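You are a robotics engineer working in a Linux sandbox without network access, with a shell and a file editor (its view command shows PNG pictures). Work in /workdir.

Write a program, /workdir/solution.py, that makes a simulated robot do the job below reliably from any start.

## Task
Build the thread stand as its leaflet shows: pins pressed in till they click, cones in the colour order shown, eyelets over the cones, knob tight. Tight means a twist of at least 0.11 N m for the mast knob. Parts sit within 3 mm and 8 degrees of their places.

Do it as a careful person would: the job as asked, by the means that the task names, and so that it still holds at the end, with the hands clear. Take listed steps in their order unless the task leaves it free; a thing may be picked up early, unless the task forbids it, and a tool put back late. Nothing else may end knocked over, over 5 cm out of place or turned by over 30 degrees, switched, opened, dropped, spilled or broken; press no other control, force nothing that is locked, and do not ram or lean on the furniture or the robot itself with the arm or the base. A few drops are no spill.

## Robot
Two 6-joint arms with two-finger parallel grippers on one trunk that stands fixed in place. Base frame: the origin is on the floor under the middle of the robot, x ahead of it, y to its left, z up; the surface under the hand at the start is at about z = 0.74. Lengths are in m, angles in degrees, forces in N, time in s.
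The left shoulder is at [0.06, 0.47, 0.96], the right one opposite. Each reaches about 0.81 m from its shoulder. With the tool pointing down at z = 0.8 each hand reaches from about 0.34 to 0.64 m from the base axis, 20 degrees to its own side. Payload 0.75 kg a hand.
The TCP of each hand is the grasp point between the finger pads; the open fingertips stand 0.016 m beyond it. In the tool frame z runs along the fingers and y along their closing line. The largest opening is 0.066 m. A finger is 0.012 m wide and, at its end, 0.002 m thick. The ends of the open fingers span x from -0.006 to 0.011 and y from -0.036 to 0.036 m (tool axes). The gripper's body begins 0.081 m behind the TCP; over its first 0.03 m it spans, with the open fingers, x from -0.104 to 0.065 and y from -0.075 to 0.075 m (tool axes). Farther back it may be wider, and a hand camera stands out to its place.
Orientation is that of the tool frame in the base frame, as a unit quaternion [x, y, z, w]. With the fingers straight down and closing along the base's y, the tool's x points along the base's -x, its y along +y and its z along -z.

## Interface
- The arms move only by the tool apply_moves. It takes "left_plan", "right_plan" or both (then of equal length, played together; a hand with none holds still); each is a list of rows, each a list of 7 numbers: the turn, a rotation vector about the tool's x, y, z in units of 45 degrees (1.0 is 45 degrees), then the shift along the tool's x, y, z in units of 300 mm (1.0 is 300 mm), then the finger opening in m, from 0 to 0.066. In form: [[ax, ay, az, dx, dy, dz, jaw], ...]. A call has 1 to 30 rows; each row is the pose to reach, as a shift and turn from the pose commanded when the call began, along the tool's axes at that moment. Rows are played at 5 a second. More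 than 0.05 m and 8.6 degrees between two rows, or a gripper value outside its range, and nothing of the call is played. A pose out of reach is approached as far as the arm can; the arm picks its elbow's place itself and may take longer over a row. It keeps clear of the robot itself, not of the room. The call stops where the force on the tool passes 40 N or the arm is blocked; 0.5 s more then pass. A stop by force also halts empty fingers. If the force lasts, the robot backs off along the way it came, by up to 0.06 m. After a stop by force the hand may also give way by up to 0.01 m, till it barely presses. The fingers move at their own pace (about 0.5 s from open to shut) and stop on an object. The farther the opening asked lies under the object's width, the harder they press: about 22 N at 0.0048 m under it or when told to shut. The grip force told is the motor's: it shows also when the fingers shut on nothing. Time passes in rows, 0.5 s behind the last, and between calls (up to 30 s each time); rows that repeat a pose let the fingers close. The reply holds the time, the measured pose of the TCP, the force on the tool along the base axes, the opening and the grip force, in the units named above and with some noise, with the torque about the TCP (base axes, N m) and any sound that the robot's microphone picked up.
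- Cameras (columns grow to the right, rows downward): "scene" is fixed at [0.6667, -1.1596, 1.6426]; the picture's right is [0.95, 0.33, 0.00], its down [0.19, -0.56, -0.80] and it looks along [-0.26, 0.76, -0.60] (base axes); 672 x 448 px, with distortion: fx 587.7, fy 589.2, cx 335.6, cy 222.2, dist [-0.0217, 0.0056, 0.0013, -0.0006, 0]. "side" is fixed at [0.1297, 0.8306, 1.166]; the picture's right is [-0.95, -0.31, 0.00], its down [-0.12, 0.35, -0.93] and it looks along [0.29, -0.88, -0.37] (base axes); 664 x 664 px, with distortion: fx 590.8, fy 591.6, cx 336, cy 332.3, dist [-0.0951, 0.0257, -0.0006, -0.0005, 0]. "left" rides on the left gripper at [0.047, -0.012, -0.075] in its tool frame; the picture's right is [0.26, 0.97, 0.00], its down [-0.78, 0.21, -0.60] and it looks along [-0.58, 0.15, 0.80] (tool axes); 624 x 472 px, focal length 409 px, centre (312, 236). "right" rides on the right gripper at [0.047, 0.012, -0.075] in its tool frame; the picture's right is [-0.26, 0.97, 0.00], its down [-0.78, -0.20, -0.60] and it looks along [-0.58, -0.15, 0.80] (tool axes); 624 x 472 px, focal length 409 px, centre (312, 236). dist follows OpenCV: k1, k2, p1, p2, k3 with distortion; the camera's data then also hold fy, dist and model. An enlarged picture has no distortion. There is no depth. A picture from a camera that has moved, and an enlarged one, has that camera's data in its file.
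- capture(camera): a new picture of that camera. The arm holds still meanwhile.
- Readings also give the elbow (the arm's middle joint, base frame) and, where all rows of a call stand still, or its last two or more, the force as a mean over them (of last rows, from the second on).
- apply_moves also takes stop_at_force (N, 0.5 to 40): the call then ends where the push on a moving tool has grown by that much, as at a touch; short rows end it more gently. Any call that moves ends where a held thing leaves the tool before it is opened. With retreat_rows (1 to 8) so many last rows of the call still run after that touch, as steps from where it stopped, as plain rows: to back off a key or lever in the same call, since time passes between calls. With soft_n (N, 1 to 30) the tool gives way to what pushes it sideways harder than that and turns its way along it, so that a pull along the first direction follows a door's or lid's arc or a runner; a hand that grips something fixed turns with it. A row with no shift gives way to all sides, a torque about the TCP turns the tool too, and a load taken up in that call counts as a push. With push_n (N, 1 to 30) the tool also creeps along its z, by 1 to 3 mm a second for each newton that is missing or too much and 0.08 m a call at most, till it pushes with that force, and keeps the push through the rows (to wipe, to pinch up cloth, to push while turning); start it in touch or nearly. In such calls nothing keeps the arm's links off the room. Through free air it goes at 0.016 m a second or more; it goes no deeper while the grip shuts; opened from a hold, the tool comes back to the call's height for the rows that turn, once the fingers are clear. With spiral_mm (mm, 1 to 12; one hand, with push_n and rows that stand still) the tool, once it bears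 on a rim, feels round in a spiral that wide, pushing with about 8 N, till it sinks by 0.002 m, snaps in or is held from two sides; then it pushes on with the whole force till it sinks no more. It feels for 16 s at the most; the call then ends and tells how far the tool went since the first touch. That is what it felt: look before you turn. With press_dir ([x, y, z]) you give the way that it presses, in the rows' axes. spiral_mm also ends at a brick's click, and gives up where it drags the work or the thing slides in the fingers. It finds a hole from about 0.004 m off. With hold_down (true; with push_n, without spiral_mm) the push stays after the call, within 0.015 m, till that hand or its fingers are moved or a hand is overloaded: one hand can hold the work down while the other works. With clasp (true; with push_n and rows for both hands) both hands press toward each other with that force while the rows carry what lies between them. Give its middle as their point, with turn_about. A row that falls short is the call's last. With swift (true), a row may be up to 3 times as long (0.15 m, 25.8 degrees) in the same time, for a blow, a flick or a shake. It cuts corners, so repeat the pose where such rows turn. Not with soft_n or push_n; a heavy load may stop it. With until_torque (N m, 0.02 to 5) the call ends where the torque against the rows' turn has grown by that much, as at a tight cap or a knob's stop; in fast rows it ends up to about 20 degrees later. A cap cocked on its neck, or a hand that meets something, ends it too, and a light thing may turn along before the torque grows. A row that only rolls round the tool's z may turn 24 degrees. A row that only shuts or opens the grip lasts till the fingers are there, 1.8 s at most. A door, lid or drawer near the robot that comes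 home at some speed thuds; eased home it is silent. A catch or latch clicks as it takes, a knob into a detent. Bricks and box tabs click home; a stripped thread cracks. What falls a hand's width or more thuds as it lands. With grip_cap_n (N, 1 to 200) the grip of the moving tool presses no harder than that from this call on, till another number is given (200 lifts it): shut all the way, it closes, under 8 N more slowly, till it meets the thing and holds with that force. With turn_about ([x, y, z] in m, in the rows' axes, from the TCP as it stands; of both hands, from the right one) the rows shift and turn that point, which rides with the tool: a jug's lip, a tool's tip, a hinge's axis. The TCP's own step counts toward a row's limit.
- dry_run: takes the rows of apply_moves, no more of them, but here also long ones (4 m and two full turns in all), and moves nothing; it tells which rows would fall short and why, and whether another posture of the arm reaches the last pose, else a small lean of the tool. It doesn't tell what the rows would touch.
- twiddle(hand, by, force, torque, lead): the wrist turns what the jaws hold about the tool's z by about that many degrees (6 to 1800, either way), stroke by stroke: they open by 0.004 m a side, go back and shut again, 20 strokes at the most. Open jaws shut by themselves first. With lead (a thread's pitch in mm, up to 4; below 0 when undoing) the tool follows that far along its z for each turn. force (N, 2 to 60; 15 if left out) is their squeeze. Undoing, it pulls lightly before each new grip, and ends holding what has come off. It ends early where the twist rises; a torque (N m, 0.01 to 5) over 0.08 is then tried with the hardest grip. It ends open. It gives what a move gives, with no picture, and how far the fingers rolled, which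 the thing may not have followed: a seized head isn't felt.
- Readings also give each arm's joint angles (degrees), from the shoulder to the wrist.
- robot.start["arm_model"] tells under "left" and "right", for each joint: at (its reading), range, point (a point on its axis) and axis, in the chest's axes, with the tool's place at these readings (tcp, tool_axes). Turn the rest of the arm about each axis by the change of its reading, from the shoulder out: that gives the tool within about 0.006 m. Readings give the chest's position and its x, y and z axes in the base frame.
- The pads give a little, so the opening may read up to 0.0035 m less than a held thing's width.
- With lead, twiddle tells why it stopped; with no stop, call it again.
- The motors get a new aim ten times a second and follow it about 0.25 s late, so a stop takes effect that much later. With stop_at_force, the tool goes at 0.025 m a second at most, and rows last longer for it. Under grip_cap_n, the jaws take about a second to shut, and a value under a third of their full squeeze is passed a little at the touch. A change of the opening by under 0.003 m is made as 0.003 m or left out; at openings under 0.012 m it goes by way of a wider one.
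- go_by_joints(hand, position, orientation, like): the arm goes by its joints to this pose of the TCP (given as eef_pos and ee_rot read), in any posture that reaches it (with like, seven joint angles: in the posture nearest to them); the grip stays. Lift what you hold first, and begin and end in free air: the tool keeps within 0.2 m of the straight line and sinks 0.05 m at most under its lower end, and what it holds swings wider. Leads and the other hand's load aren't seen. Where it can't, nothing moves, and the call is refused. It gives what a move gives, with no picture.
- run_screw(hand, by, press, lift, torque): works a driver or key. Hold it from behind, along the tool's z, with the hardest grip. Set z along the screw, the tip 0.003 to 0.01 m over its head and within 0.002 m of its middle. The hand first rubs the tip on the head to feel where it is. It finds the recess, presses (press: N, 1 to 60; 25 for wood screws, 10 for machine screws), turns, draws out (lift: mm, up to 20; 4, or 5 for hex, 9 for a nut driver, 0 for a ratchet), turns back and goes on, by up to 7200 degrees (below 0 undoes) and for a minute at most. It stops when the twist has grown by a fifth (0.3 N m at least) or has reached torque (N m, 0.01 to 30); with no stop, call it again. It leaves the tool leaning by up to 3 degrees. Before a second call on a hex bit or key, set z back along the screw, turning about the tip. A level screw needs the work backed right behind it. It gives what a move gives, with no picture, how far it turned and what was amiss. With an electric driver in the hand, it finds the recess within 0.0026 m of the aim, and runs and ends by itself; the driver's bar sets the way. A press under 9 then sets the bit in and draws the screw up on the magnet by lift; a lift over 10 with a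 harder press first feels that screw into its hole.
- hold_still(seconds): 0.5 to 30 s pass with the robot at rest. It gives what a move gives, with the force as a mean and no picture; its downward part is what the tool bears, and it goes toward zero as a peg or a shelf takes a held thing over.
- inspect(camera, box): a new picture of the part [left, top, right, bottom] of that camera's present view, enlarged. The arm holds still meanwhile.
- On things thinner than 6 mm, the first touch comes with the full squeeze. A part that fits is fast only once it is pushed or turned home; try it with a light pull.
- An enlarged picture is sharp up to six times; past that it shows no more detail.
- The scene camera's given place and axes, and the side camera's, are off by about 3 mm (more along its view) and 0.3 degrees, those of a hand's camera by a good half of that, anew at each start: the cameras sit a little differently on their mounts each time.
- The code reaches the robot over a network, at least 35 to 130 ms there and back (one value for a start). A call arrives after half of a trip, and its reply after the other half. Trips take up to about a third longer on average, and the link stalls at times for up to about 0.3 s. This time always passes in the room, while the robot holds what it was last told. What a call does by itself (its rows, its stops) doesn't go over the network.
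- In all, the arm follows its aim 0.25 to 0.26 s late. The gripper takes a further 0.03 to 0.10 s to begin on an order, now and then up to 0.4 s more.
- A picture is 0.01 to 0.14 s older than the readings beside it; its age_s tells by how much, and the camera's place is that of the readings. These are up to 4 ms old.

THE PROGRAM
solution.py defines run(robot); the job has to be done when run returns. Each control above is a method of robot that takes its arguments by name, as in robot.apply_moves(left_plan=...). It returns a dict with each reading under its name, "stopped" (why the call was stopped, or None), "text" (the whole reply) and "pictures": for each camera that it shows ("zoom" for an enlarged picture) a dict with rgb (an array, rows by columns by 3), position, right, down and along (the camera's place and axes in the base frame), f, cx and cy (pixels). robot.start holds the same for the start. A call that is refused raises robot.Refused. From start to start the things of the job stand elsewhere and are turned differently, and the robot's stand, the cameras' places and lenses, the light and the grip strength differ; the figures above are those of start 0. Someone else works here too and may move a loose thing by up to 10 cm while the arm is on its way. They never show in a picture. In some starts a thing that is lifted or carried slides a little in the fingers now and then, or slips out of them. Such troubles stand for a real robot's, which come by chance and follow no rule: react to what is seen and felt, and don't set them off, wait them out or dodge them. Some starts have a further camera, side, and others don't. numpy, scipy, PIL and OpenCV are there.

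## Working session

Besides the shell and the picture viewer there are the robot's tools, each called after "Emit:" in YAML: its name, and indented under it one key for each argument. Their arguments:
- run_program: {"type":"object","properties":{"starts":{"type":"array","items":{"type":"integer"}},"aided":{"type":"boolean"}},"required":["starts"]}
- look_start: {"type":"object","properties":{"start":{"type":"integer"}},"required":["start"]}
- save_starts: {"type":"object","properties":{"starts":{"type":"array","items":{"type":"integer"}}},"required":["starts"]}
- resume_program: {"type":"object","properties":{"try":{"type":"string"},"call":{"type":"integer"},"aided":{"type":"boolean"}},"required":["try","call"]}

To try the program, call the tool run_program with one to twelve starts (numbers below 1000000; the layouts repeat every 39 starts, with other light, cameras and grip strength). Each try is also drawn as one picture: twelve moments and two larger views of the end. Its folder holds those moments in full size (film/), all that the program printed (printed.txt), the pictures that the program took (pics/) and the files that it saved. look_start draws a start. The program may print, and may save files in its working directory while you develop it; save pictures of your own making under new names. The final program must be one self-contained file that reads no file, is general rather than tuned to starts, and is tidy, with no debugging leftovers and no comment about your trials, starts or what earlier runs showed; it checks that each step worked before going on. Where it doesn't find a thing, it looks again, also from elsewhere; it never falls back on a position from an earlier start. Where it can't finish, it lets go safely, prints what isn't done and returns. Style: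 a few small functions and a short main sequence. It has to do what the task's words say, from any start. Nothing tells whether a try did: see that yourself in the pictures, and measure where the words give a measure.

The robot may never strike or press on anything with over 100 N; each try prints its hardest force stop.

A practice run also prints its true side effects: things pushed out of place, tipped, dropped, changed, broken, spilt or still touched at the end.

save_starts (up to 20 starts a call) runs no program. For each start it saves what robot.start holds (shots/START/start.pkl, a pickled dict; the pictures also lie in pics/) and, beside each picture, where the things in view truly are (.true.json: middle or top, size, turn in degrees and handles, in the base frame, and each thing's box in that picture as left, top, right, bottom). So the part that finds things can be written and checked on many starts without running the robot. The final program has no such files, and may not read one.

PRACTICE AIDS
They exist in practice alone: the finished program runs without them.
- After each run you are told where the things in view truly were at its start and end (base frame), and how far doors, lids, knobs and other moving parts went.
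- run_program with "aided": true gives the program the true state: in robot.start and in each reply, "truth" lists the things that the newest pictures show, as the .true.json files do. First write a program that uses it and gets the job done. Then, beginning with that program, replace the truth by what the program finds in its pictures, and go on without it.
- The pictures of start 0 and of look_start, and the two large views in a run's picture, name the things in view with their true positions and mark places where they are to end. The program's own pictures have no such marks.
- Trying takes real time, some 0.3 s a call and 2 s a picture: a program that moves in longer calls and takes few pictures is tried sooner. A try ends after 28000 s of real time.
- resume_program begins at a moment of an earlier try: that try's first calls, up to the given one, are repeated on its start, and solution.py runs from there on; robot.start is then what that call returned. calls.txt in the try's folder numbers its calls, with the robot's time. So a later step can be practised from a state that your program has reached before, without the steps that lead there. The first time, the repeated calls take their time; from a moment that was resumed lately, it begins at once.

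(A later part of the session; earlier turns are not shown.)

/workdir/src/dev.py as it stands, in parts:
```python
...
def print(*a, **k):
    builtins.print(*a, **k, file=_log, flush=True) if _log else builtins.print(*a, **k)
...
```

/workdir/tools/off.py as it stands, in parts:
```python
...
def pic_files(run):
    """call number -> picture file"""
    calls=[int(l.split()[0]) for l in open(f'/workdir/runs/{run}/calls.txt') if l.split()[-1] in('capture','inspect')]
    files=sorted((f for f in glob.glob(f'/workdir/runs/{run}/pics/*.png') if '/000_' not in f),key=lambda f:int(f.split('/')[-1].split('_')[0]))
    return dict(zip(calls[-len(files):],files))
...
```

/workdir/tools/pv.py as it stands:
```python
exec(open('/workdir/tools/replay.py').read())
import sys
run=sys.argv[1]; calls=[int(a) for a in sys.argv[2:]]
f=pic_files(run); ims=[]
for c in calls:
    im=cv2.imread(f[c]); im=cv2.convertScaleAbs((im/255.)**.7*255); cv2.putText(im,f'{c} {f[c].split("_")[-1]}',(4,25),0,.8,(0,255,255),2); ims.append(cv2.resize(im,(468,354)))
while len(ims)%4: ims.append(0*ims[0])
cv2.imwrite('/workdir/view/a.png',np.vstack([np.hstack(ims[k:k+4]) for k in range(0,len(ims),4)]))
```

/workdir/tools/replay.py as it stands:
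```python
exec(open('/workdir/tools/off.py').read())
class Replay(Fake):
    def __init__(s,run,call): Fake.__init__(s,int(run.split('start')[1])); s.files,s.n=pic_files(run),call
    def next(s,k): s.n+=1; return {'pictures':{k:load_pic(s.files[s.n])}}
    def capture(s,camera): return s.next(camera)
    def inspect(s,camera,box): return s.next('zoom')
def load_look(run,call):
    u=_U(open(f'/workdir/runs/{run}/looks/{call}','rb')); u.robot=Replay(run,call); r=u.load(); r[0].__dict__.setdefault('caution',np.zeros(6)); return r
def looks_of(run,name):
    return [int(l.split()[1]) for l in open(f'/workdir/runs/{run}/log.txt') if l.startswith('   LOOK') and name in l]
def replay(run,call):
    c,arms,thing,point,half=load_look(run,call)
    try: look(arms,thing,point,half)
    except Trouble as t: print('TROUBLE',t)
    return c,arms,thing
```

View /workdir/view/a.png

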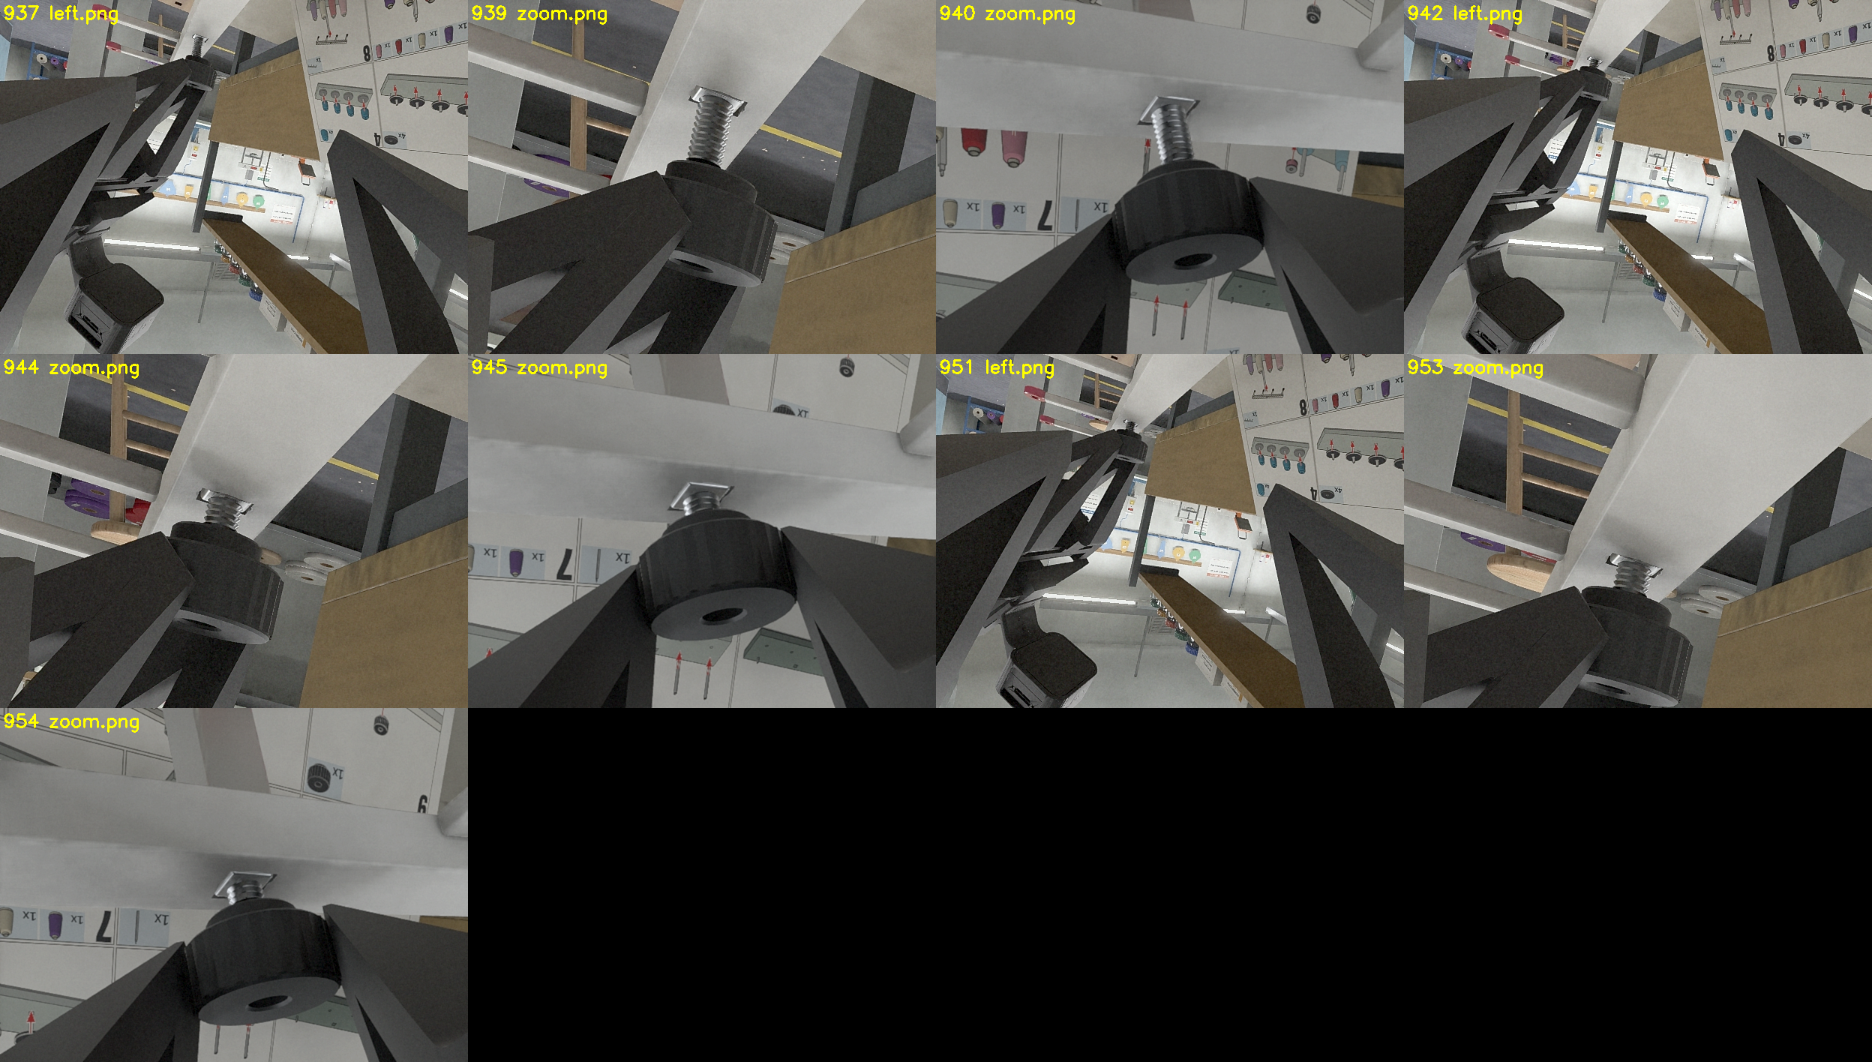

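```bash
cd /workdir && python tools/pv.py 056_start138 252 253 254 255 263 264 277 278 289 290 294 295; cp view/a.png view/b.png; awk '/^STEP 19/{p=1} p' runs/056_start116/log.txt | grep "PLAN\|Trying\|STEP\|where\|watch" | cut -c1-200; awk '/^STEP 5/{p=1} p' runs/056_start138/log.txt | grep -v "^   fit\|locate base\|sightings\|adopt\| ease " | sed -n '55,100p' | cut -c1-200; grep -c " ease " runs/056_start138/log.txt; ls runs/056_start123/see runs/056_start138/see
```

```text
STEP 19 guide bar cpu 399 wall 2710
PLAN guide bar at [415. 350. 740.] left cost 6.0 tilt 12 off -2 relay [-140.  -80.    0.]
   where guide bar [ 1.4 -0.1 19.4] lean [-3.4 -0. ] yaw 0.0 sd [0.44 0.86 0.51] own [-1.3 -0.  -2.6 -3.4  0.4  0.8]
   where guide bar [ 0.1 -1.2 -0.1] lean [0.1 0.1] yaw -0.2 sd [0.44 0.83 0.22] own [ 0.1 -1.2 -0.1 -0.1  0.1 -0.2]
PLAN guide bar at [408.  -1. 740.] right cost 6.1 tilt 24 off -1 relay [-140.  -80.    0.]
   where guide bar [-1.1  6.5 14.3] lean [-2.5  1. ] yaw -0.2 sd [0.44 0.93 0.48] own [-4.8  0.3  2.4  2.4  0.9 -0.5]
   where guide bar [-0.1 -5.3 -0. ] lean [ 0.1 -0.1] yaw 0.5 sd [0.44 0.81 0.22] own [-0.1 -5.3 -0.   0.1  0.1  0.5]
PLAN guide bar at [408.  -5. 740.] right cost 5.8 tilt 24 off -1 relay [-140.  -80.    0.]
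   where guide bar [-0.8  1.  17.9] lean [-2.4  0.7] yaw -0.3 sd [0.44 0.83 0.48] own [-0.9  0.1 -1.4  2.4  0.5 -0.5]
   where guide bar [-1.8  0.2 -0. ] lean [ 0.1 -0.1] yaw 0.3 sd [0.44 0.8  0.22] own [-1.8  0.2 -0.   0.1  0.1  0.3]
PLAN guide bar at [407.   1. 740.] right cost 5.8 tilt 24 off -1 relay [-140.  -80.    0.]
   where guide bar [-0.5  0.6 14.8] lean [-2.6  1.2] yaw -0.2 sd [0.45 0.85 0.48] own [ 0.3  0.3 -0.7  2.4  1.  -0.7]
   where guide bar [-0.7 -1.3 -0. ] lean [ 0.1 -0.1] yaw 0.5 sd [0.44 0.78 0.22] own [-0.7 -1.3 -0.   0.1  0.1  0.5]
PLAN guide bar at [408.  -1. 740.] right cost 5.8 tilt 24 off -1 relay [-140.  -80.    0.]
   where guide bar [ 0.8 -1.2 18. ] lean [-3.3 -0.1] yaw 0.2 sd [0.44 0.79 0.48] own [-0.1  0.2 -2.7  2.7 -0.1 -1.3]
   where guide bar [-0.5  1.9 -0. ] lean [ 0.1 -0.1] yaw 0.0 sd [0.44 0.77 0.22] own [-0.5  1.9 -0.   0.1  0.1  0. ]
PLAN guide bar at [408.   2. 740.] right cost 5.8 tilt 24 off -1 relay [-140.  -80.    0.]
   where guide bar [-1.1 -1.6 15. ] lean [-2.4  0.6] yaw -0.1 sd [0.44 0.89 0.48] own [-1.7  0.2  0.1  2.4  0.2 -0.5]
   where guide bar [-0.8 -2.8 -0. ] lean [ 0.1 -0. ] yaw 0.4 sd [0.44 0.76 0.22] own [-0.8 -2.8 -0.   0.   0.1  0.4]
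PLAN guide bar at [408.  -2. 740.] left cost 5.8 tilt 24 off 1 relay [-140.  -40.    0.]
   where guide bar [ 3.8 -0.2 14.2] lean [-3.6 -0.8] yaw 0.9 sd [0.44 0.8  0.48] own [-3.8  0.4 -0.5 -3.7  0.5  1.2]
   where guide bar [ 0.3  1.3 -0.1] lean [0.1 0.1] yaw -0.5 sd [0.43 0.75 0.22] own [ 0.3  1.3 -0.1 -0.1  0.1 -0.5]
PLAN guide bar at [409.  42. 740.] left cost 5.8 tilt 12 off -2 relay [-140.  -80.    0.]
   where guide bar [ 1.5 -0.8 17.2] lean [-2.8 -0.3] yaw 0.2 sd [0.44 0.76 0.5 ] own [-0.3  0.7 -3.  -3.2  0.3  0.6]
   where guide bar [ 1.3 -0.9 -0.2] lean [0.1 0.1] yaw 0.2 sd [0.43 0.73 0.22] own [ 1.3 -0.9 -0.2 -0.1  0.1  0.2]
PLAN guide bar at [410.  -0. 740.] right cost 5.7 tilt 12 off 2 relay [-140. -120.    0.]
   where guide bar [ 1.7 -0.  17. ] lean [-2.4  0.3] yaw -0.1 sd [0.43 0.86 0.47] own [-3.2  0.6 -2.5  2.3  0.1 -0.3]
   where guide bar [1.6 0.3 0. ] lean [ 0.1 -0.1] yaw -0.3 sd [0.42 0.72 0.22] own [ 1.6  0.3  0.   0.1  0.1 -0.3]
PLAN guide bar at [410. -39. 740.] right cost 5.5 tilt 12 off 2 relay [-140.  -80.    0.]
   where guide bar [-2.4 -0.4 17.5] lean [-2.6  0.2] yaw -0.0 sd [0.44 0.74 0.5 ] own [ 1.2  0.7 -2.   2.2  0.3 -0.3]
   where guide bar [-1.6 -0.5  0. ] lean [ 0.1 -0.1] yaw 0.5 sd [0.44 0.71 0.22] own [-1.6 -0.5  0.   0.1  0.1  0.5]
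Trying FAILED STEP the guide bar is not in its place
Trying again: the left hand does not get to its place.
458.1 l MISHAP felt pad p [436.   84.9 857.5]  F [1.  3.8 6.9] M [-1.47, -0.32, 0.24] gap 0.0462 4.4  
   believed [436.  87. 846.] text: time_s: 458.1 left_eef_pos: [0.4381, 0.0895, 0.8596] left_ee_rot: [0.481, 0.86, 0.101, -0.136] left_contact_force: [1.0, 3.8, 6.9] left_moment: [-1.47, -0.32, 0.24] 
   truth []
STATE mishap1423 call 300
   locate rack [0.95 0.97 0.99 0.86] [204. 190. 186. 174.] own [ -6.3 -37.4  -0.1  -0.    0.1  -6.8]
PLAN felt pad at [424.  81. 891.] left cost 0.1  goal [ 0.  0. 18.]
   watch right merit 2.65 az -144 el 2 dist 0.22
   LOOK 358 felt pad
   locate felt pad [0.78 0.52 0.7  0.48] [67. 64. 67. 64.] own [ -5.9  -0.3  -8.2  -0.3 -43.   -1.2]
   locate felt pad [0.   0.75 0.   0.76] [67. 64. 67. 64.] own [ -5.4  -1.3 -10.5  -3.1 -36.2  -0.1]
   locate felt pad [0.78 0.58 0.63 0.44] [67. 64. 67. 64.] own [ -6.   -0.5  -8.4  -0.1 -43.1  -0.2]
   locate felt pad [0.   0.73 0.   0.76] [67. 64. 67. 64.] own [ -5.4  -1.3 -10.5  -3.1 -36.4  -0.1]
   where felt pad [-9.8 -6.7 96.8] lean [-0.2 -2.5] yaw 87.5 sd [0.2  0.25 0.2 ] own [ -5.9  -0.3  -8.2  -0.3 -43.   -1.2]
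608.4 l settle p [440.6  73.6 859.2] err [-1.5 -2.2 -1.6] [-0.  -0.2 -0.5] F [ 1.6 -0.9  2.7] M [0.06, 0.01, 0.05] gap 0.0462 4.2  
610.2 l settle p [441.9  76.3 861.1] err [-0.2  0.4  0.3] [ 0.1  0.2 -0.1] F [ 0.  -1.7  1.3] M [0.07, 0.06, 0.02] gap 0.0462 4.6  
611.3 l lower 5.2 p [443.2  73.7 855. ] err [ 1.1 -2.2  5.2] [-0.9 -0.3  0.2] F [ 2.5 -2.4  7.1] M [0.03, 0.06, 0.05] gap 0.0462 4.4  
612.3 l lower 5.2 p [442.1  74.1 855. ] err [ 0.  -1.7  5.2] [-0.8 -0.1  0.1] F [-1.8  2.3  6.6] M [-0.12, -0.01, 0.0] gap 0.046 4.1  
613.3 l lower 4.9 p [441.9  74.  854.7] err [-0.2 -1.9  4.9] [-0.6  0.2  0. ] F [-3.8  2.6  5. ] M [0.0, -0.01, -0.02] gap 0.046 3.7  
614.2 l lower 3.0 p [442.2  74.3 852.8] err [ 0.1 -1.5  3. ] [-0.6  0.2  0.4] F [ 1.1 -0.1  8.7] M [0.0, 0.05, -0.06] gap 0.0462 4.5  
   LOOK 368 felt pad
   locate felt pad [0.73 0.   0.7  0.  ] [59. 62. 59. 63.] own [ -9.5  -0.3  -8.4  -4.9 -46.5  -1.1]
   locate felt pad [0.   0.66 0.   0.69] [59. 62. 59. 63.] own [ -5.6  -1.5 -12.   -2.  -41.5  -3. ]
   locate felt pad [0.78 0.   0.67 0.  ] [59. 62. 59. 63.] own [-12.5  -0.3  -9.7  -5.4 -47.2  -1.1]
   locate felt pad [0.   0.73 0.   0.77] [59. 62. 59. 63.] own [ -5.4  -1.7 -12.3  -2.7 -40.7  -4.6]
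   where felt pad [-0.7  2.6 79.1] lean [ 4.5 -3. ] yaw 88.2 sd [0.35 0.46 0.18] own [ -9.5  -0.3  -8.4  -4.9 -46.5  -1.1]
621.7 l lower 30.9 p [443.   71.2 849.7] err [ 1.5 -1.7 30.9] [-0.7 -0.2  0.4] F [ 4.2 -4.2  3. ] M [0.04, 0.08, 0.07] gap 0.0458 3.1  
623.1 l lower 23.2 p [442.1  71.7 842. ] err [ 0.6 -1.2 23.2] [-0.6  0.  -0.1] F [-0.4  0.4  5.6] M [-0.01, 0.07, 0.06] gap 0.0463 4.8  
624.2 l lower 11.7 p [441.2  73.1 830.5] err [-0.3  0.2 11.7] [-0.2  0.4 -0.1] F [-0.1 -1.4  1.2] M [0.06, 0.08, 0.01] gap 0.0462 4.8  
625.4 l lower 0.2 p [440.5  72.4 819. ] err [-1.  -0.5  0.2] [-0.   0.3 -0. ] F [ 0.2 -1.   2.6] M [0.1, 0.07, 0.02] gap 0.0462 4.7  
   LOOK 378 felt pad
   locate felt pad [0. 0. 0. 0.] [73. 63. 73. 63.] own [0. 0. 0. 0. 0. 0.]
   locate felt pad [0. 0. 0. 0.] [73. 63. 73. 63.] own [0. 0. 0. 0. 0. 0.]
   locate felt pad [0. 0. 0. 0.] [73. 63. 73. 63.] own [0. 0. 0. 0. 0. 0.]
   locate felt pad [0. 0. 0. 0.] [73. 63. 73. 63.] own [0. 0. 0. 0. 0. 0.]
Trying again: the felt pad is not where it was thought to be.
627.7 l MISHAP felt pad p [436.7  93.1 862.3]  F [ 5.6 -5.  -2.2] M [-0.03, -0.05, 0.0] gap 0.0642 0.0  
   believed [442.  74. 762.] text: time_s: 627.7 left_eef_pos: [0.436, 0.0967, 0.8599] left_ee_rot: [-0.694, 0.697, -0.136, -0.113] left_contact_force: [5.6, -5.0, -2.2] left_moment: [-0.03, -0.05, 0.
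   truth []
STATE mishap1609 call 383
   locate rack [0.89 0.93 0.75 0.  ] [215. 169.  22.   0.] own [ -6.3 -37.4  -0.2  -0.    0.1  -6.9]
   locate rack [0.99 0.94 0.99 0.89] [204. 192. 183. 172.] own [ -6.2 -37.5  -0.2  -0.    0.1  -6.8]
   locate rack [0.82 0.92 0.88 0.  ] [204. 143. 135.   0.] own [ -6.8 -37.2  -0.2  -0.    0.1  -7. ]
   locate rack [0.95 0.97 0.95 0.99] [204. 202. 122. 110.] own [ -6.3 -36.9  -0.2  -0.    0.1  -6.8]
   locate rack [0.94 0.97 0.93 0.  ] [71. 35. 16.  0.] own [ -6.5 -37.3  -0.2  -0.    0.1  -6.8]
   locate rack [0.76 0.99 0.96 0.94] [255. 204. 157. 130.] own [ -6.5 -37.1  -0.2  -0.    0.1  -6.8]
59
runs/056_start123/see:
1181_mishap.jpg

runs/056_start138/see:
1423_mishap.jpg
1609_mishap.jpg
```

View /workdir/view/b.png

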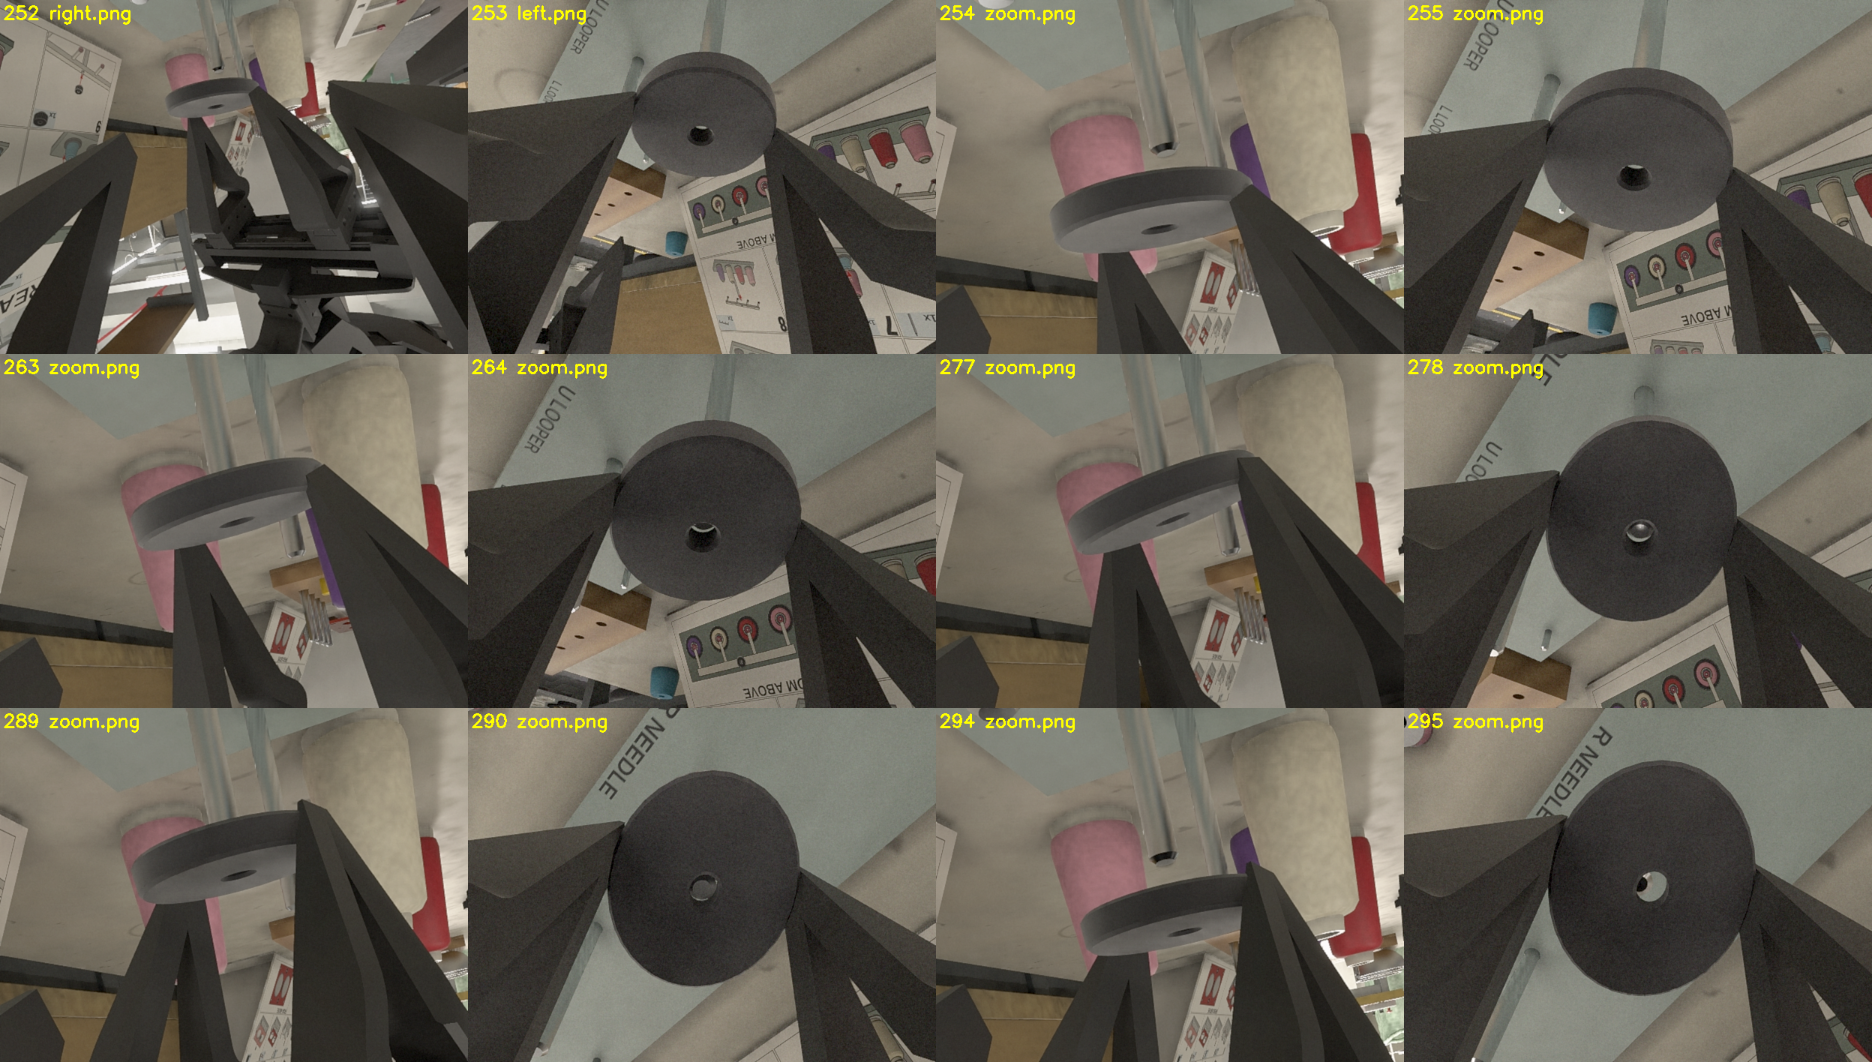

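```bash
cd /workdir && python - <<'EOF'
import re,glob,collections
rows=[]
for f in sorted(glob.glob('/workdir/runs/05[2456]_*/log.txt')):
    t=open(f).read()
    for blk in re.split(r'\nPLAN ',t)[1:]:
        if not blk.startswith('felt pad') or ' goal ' not in blk.split('\n')[0]: continue
        blk=blk.split('\nSTEP')[0]
        g=re.search(r'gripped.*gap ([\d.]+) ([\d.]+)',blk)
        if not g: continue
        after=blk[g.end():]
        gs=re.findall(r'(?:settle|lower).*gap ([\d.]+) ([\d.]+)',after)
        if not gs: continue
        rows.append((f.split('/')[-2],float(g[1])*1e3,float(gs[0][0])*1e3,float(gs[0][1]),len(re.findall('where felt',after)),'Trying' in after))
print(len(rows))
by=collections.defaultdict(list)
for r in rows: by[round(r[2])].append(r)
for k in sorted(by): print(k,len(by[k]),'looks',sorted(collections.Counter(r[4] for r in by[k]).items()),'troubles',[r[0] for r in by[k] if r[5]],'force',round(sum(r[3] for r in by[k])/len(by[k]),1))
print(sorted(collections.Counter(round(r[1]) for r in rows).items()))
EOF
grep -n "^PAD\|^HOLDER\|^KNOB\|^PIN\|^MAST" -A1 src/b_shapes.py | cut -c1-220; python - <<'EOF'
exec(open('/workdir/tools/replay.py').read())
f=pic_files('056_start123'); print([c for c in f if 285<c<345])
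EOF
```

```text
145
46 3 looks [(3, 1), (5, 1), (7, 1)] troubles ['056_start138'] force 4.4
47 6 looks [(3, 6)] troubles [] force 3.8
48 25 looks [(3, 23), (7, 1), (12, 1)] troubles ['054_start73', '054_start73', '056_start137'] force 3.4
49 26 looks [(3, 26)] troubles [] force 3.3
50 32 looks [(3, 30), (4, 1), (5, 1)] troubles ['054_start73'] force 3.0
51 26 looks [(3, 26)] troubles [] force 3.0
52 27 looks [(1, 2), (3, 23), (5, 2)] troubles ['054_start41', '055_start94', '056_start123'] force 3.0
[(48, 2), (49, 11), (50, 16), (51, 18), (52, 48), (53, 16), (54, 22), (55, 10), (56, 2)]
112:PIN = Shape(lathe([(2.5, 0), (4, 1.5), (4, 101.5), (2.5, 103)], ANY))
113:PAD = Shape(lathe([(28.8, 0), (28.85, 7.2), (28, 8)], DARK), hole((0, 0, 8), 5.5, tint=ANY), paint=(-.95, -.03, -.12))
114:HOLDER = Shape(lathe([(20.85, 0), (21.35, 5.5), (17.7, 33), (15.1, 36.9)], COOL), hole((0, 0, 36.9), 4.5), paint=(-.24, -.69, -.27))
115-BOBBIN = Shape(lathe([(10.5, 0), (10.5, 9)], ANY), hole((0, 0, 9), 3.1), paint=(-.18, -.02, -.08))
116:MAST = Shape(block((-5.8, -5.8, 0), (5.8, 5.8, 199), ANY), block((-4, -4, 199), (4, 4, 211), ANY, foot=False),
117-             lathe([(3, 211), (3, 222.8), (1.8, 224)], ANY, foot=False))
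--
124:KNOB = Shape(lathe([(12.1, 3.2), (12.1, 13.6)], DARK), hole((0, 0, 13.8), 3.2, tint=ANY), paint=(-.85, -.04, -.1))
125-LEAFLET = Shape((block((0, -210, 0), (.1, 210, 297), ANY)[0], block((0, -210, 0), (90, 210, 297), ANY)[1], []))
[286, 287, 288, 289, 293, 300, 302, 304, 306, 308, 310, 312, 314, 316, 318, 319, 321, 322, 324, 325, 327, 328, 331, 332, 334, 335, 337, 338, 340, 341, 344]
```

```bash
cd /workdir && python tools/pv.py 056_start123 300 302 304 306 308 318 319 321; python - <<'EOF'
import re,glob,collections
for name in ('felt pad','cone holder','cone','knob','bobbin','guide bar','pin','mast'):
    out=[];n=0
    for f in sorted(glob.glob('/workdir/runs/05[2456]_*/log.txt')):
        t=open(f).read()
        for blk in re.split(r'\nPLAN ',t)[1:]:
            if not blk.split(' at ')[0].endswith(name): continue
            blk=blk.split('\nSTEP')[0]; n+=1
            W=[[float(x) for x in m.split()] for m in re.findall(r'where .*own \[([^\]]*)\]',blk)][:-1]
            m=max([sum(x*x for x in w[3:])**.5 for w in W],default=0)
            if m>9: out.append((f.split('/')[-2][1:].replace('_start',':'),round(m)))
    print(name,n,out)
EOF
```

```text
felt pad 173 [('54:66', 11), ('54:66', 10), ('54:67', 11), ('54:69', 14), ('54:72', 18), ('54:73', 16), ('55:79', 29), ('55:83', 15), ('55:89', 11), ('56:101', 10), ('56:115', 12), ('56:123', 10), ('56:124', 11), ('56:124', 10), ('56:137', 24), ('56:138', 38), ('56:138', 43)]
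cone holder 172 [('54:73', 44), ('54:73', 21), ('54:73', 79)]
cone 152 []
knob 50 [('54:73', 18), ('55:83', 9), ('56:124', 9)]
bobbin 46 [('54:69', 12), ('54:72', 13), ('54:74', 14), ('54:74', 15), ('55:83', 11), ('55:90', 18), ('55:90', 27), ('56:132', 12), ('56:137', 28), ('56:137', 28)]
guide bar 45 []
pin 159 []
mast 46 [('54:73', 18), ('56:127', 24), ('56:132', 32)]
```

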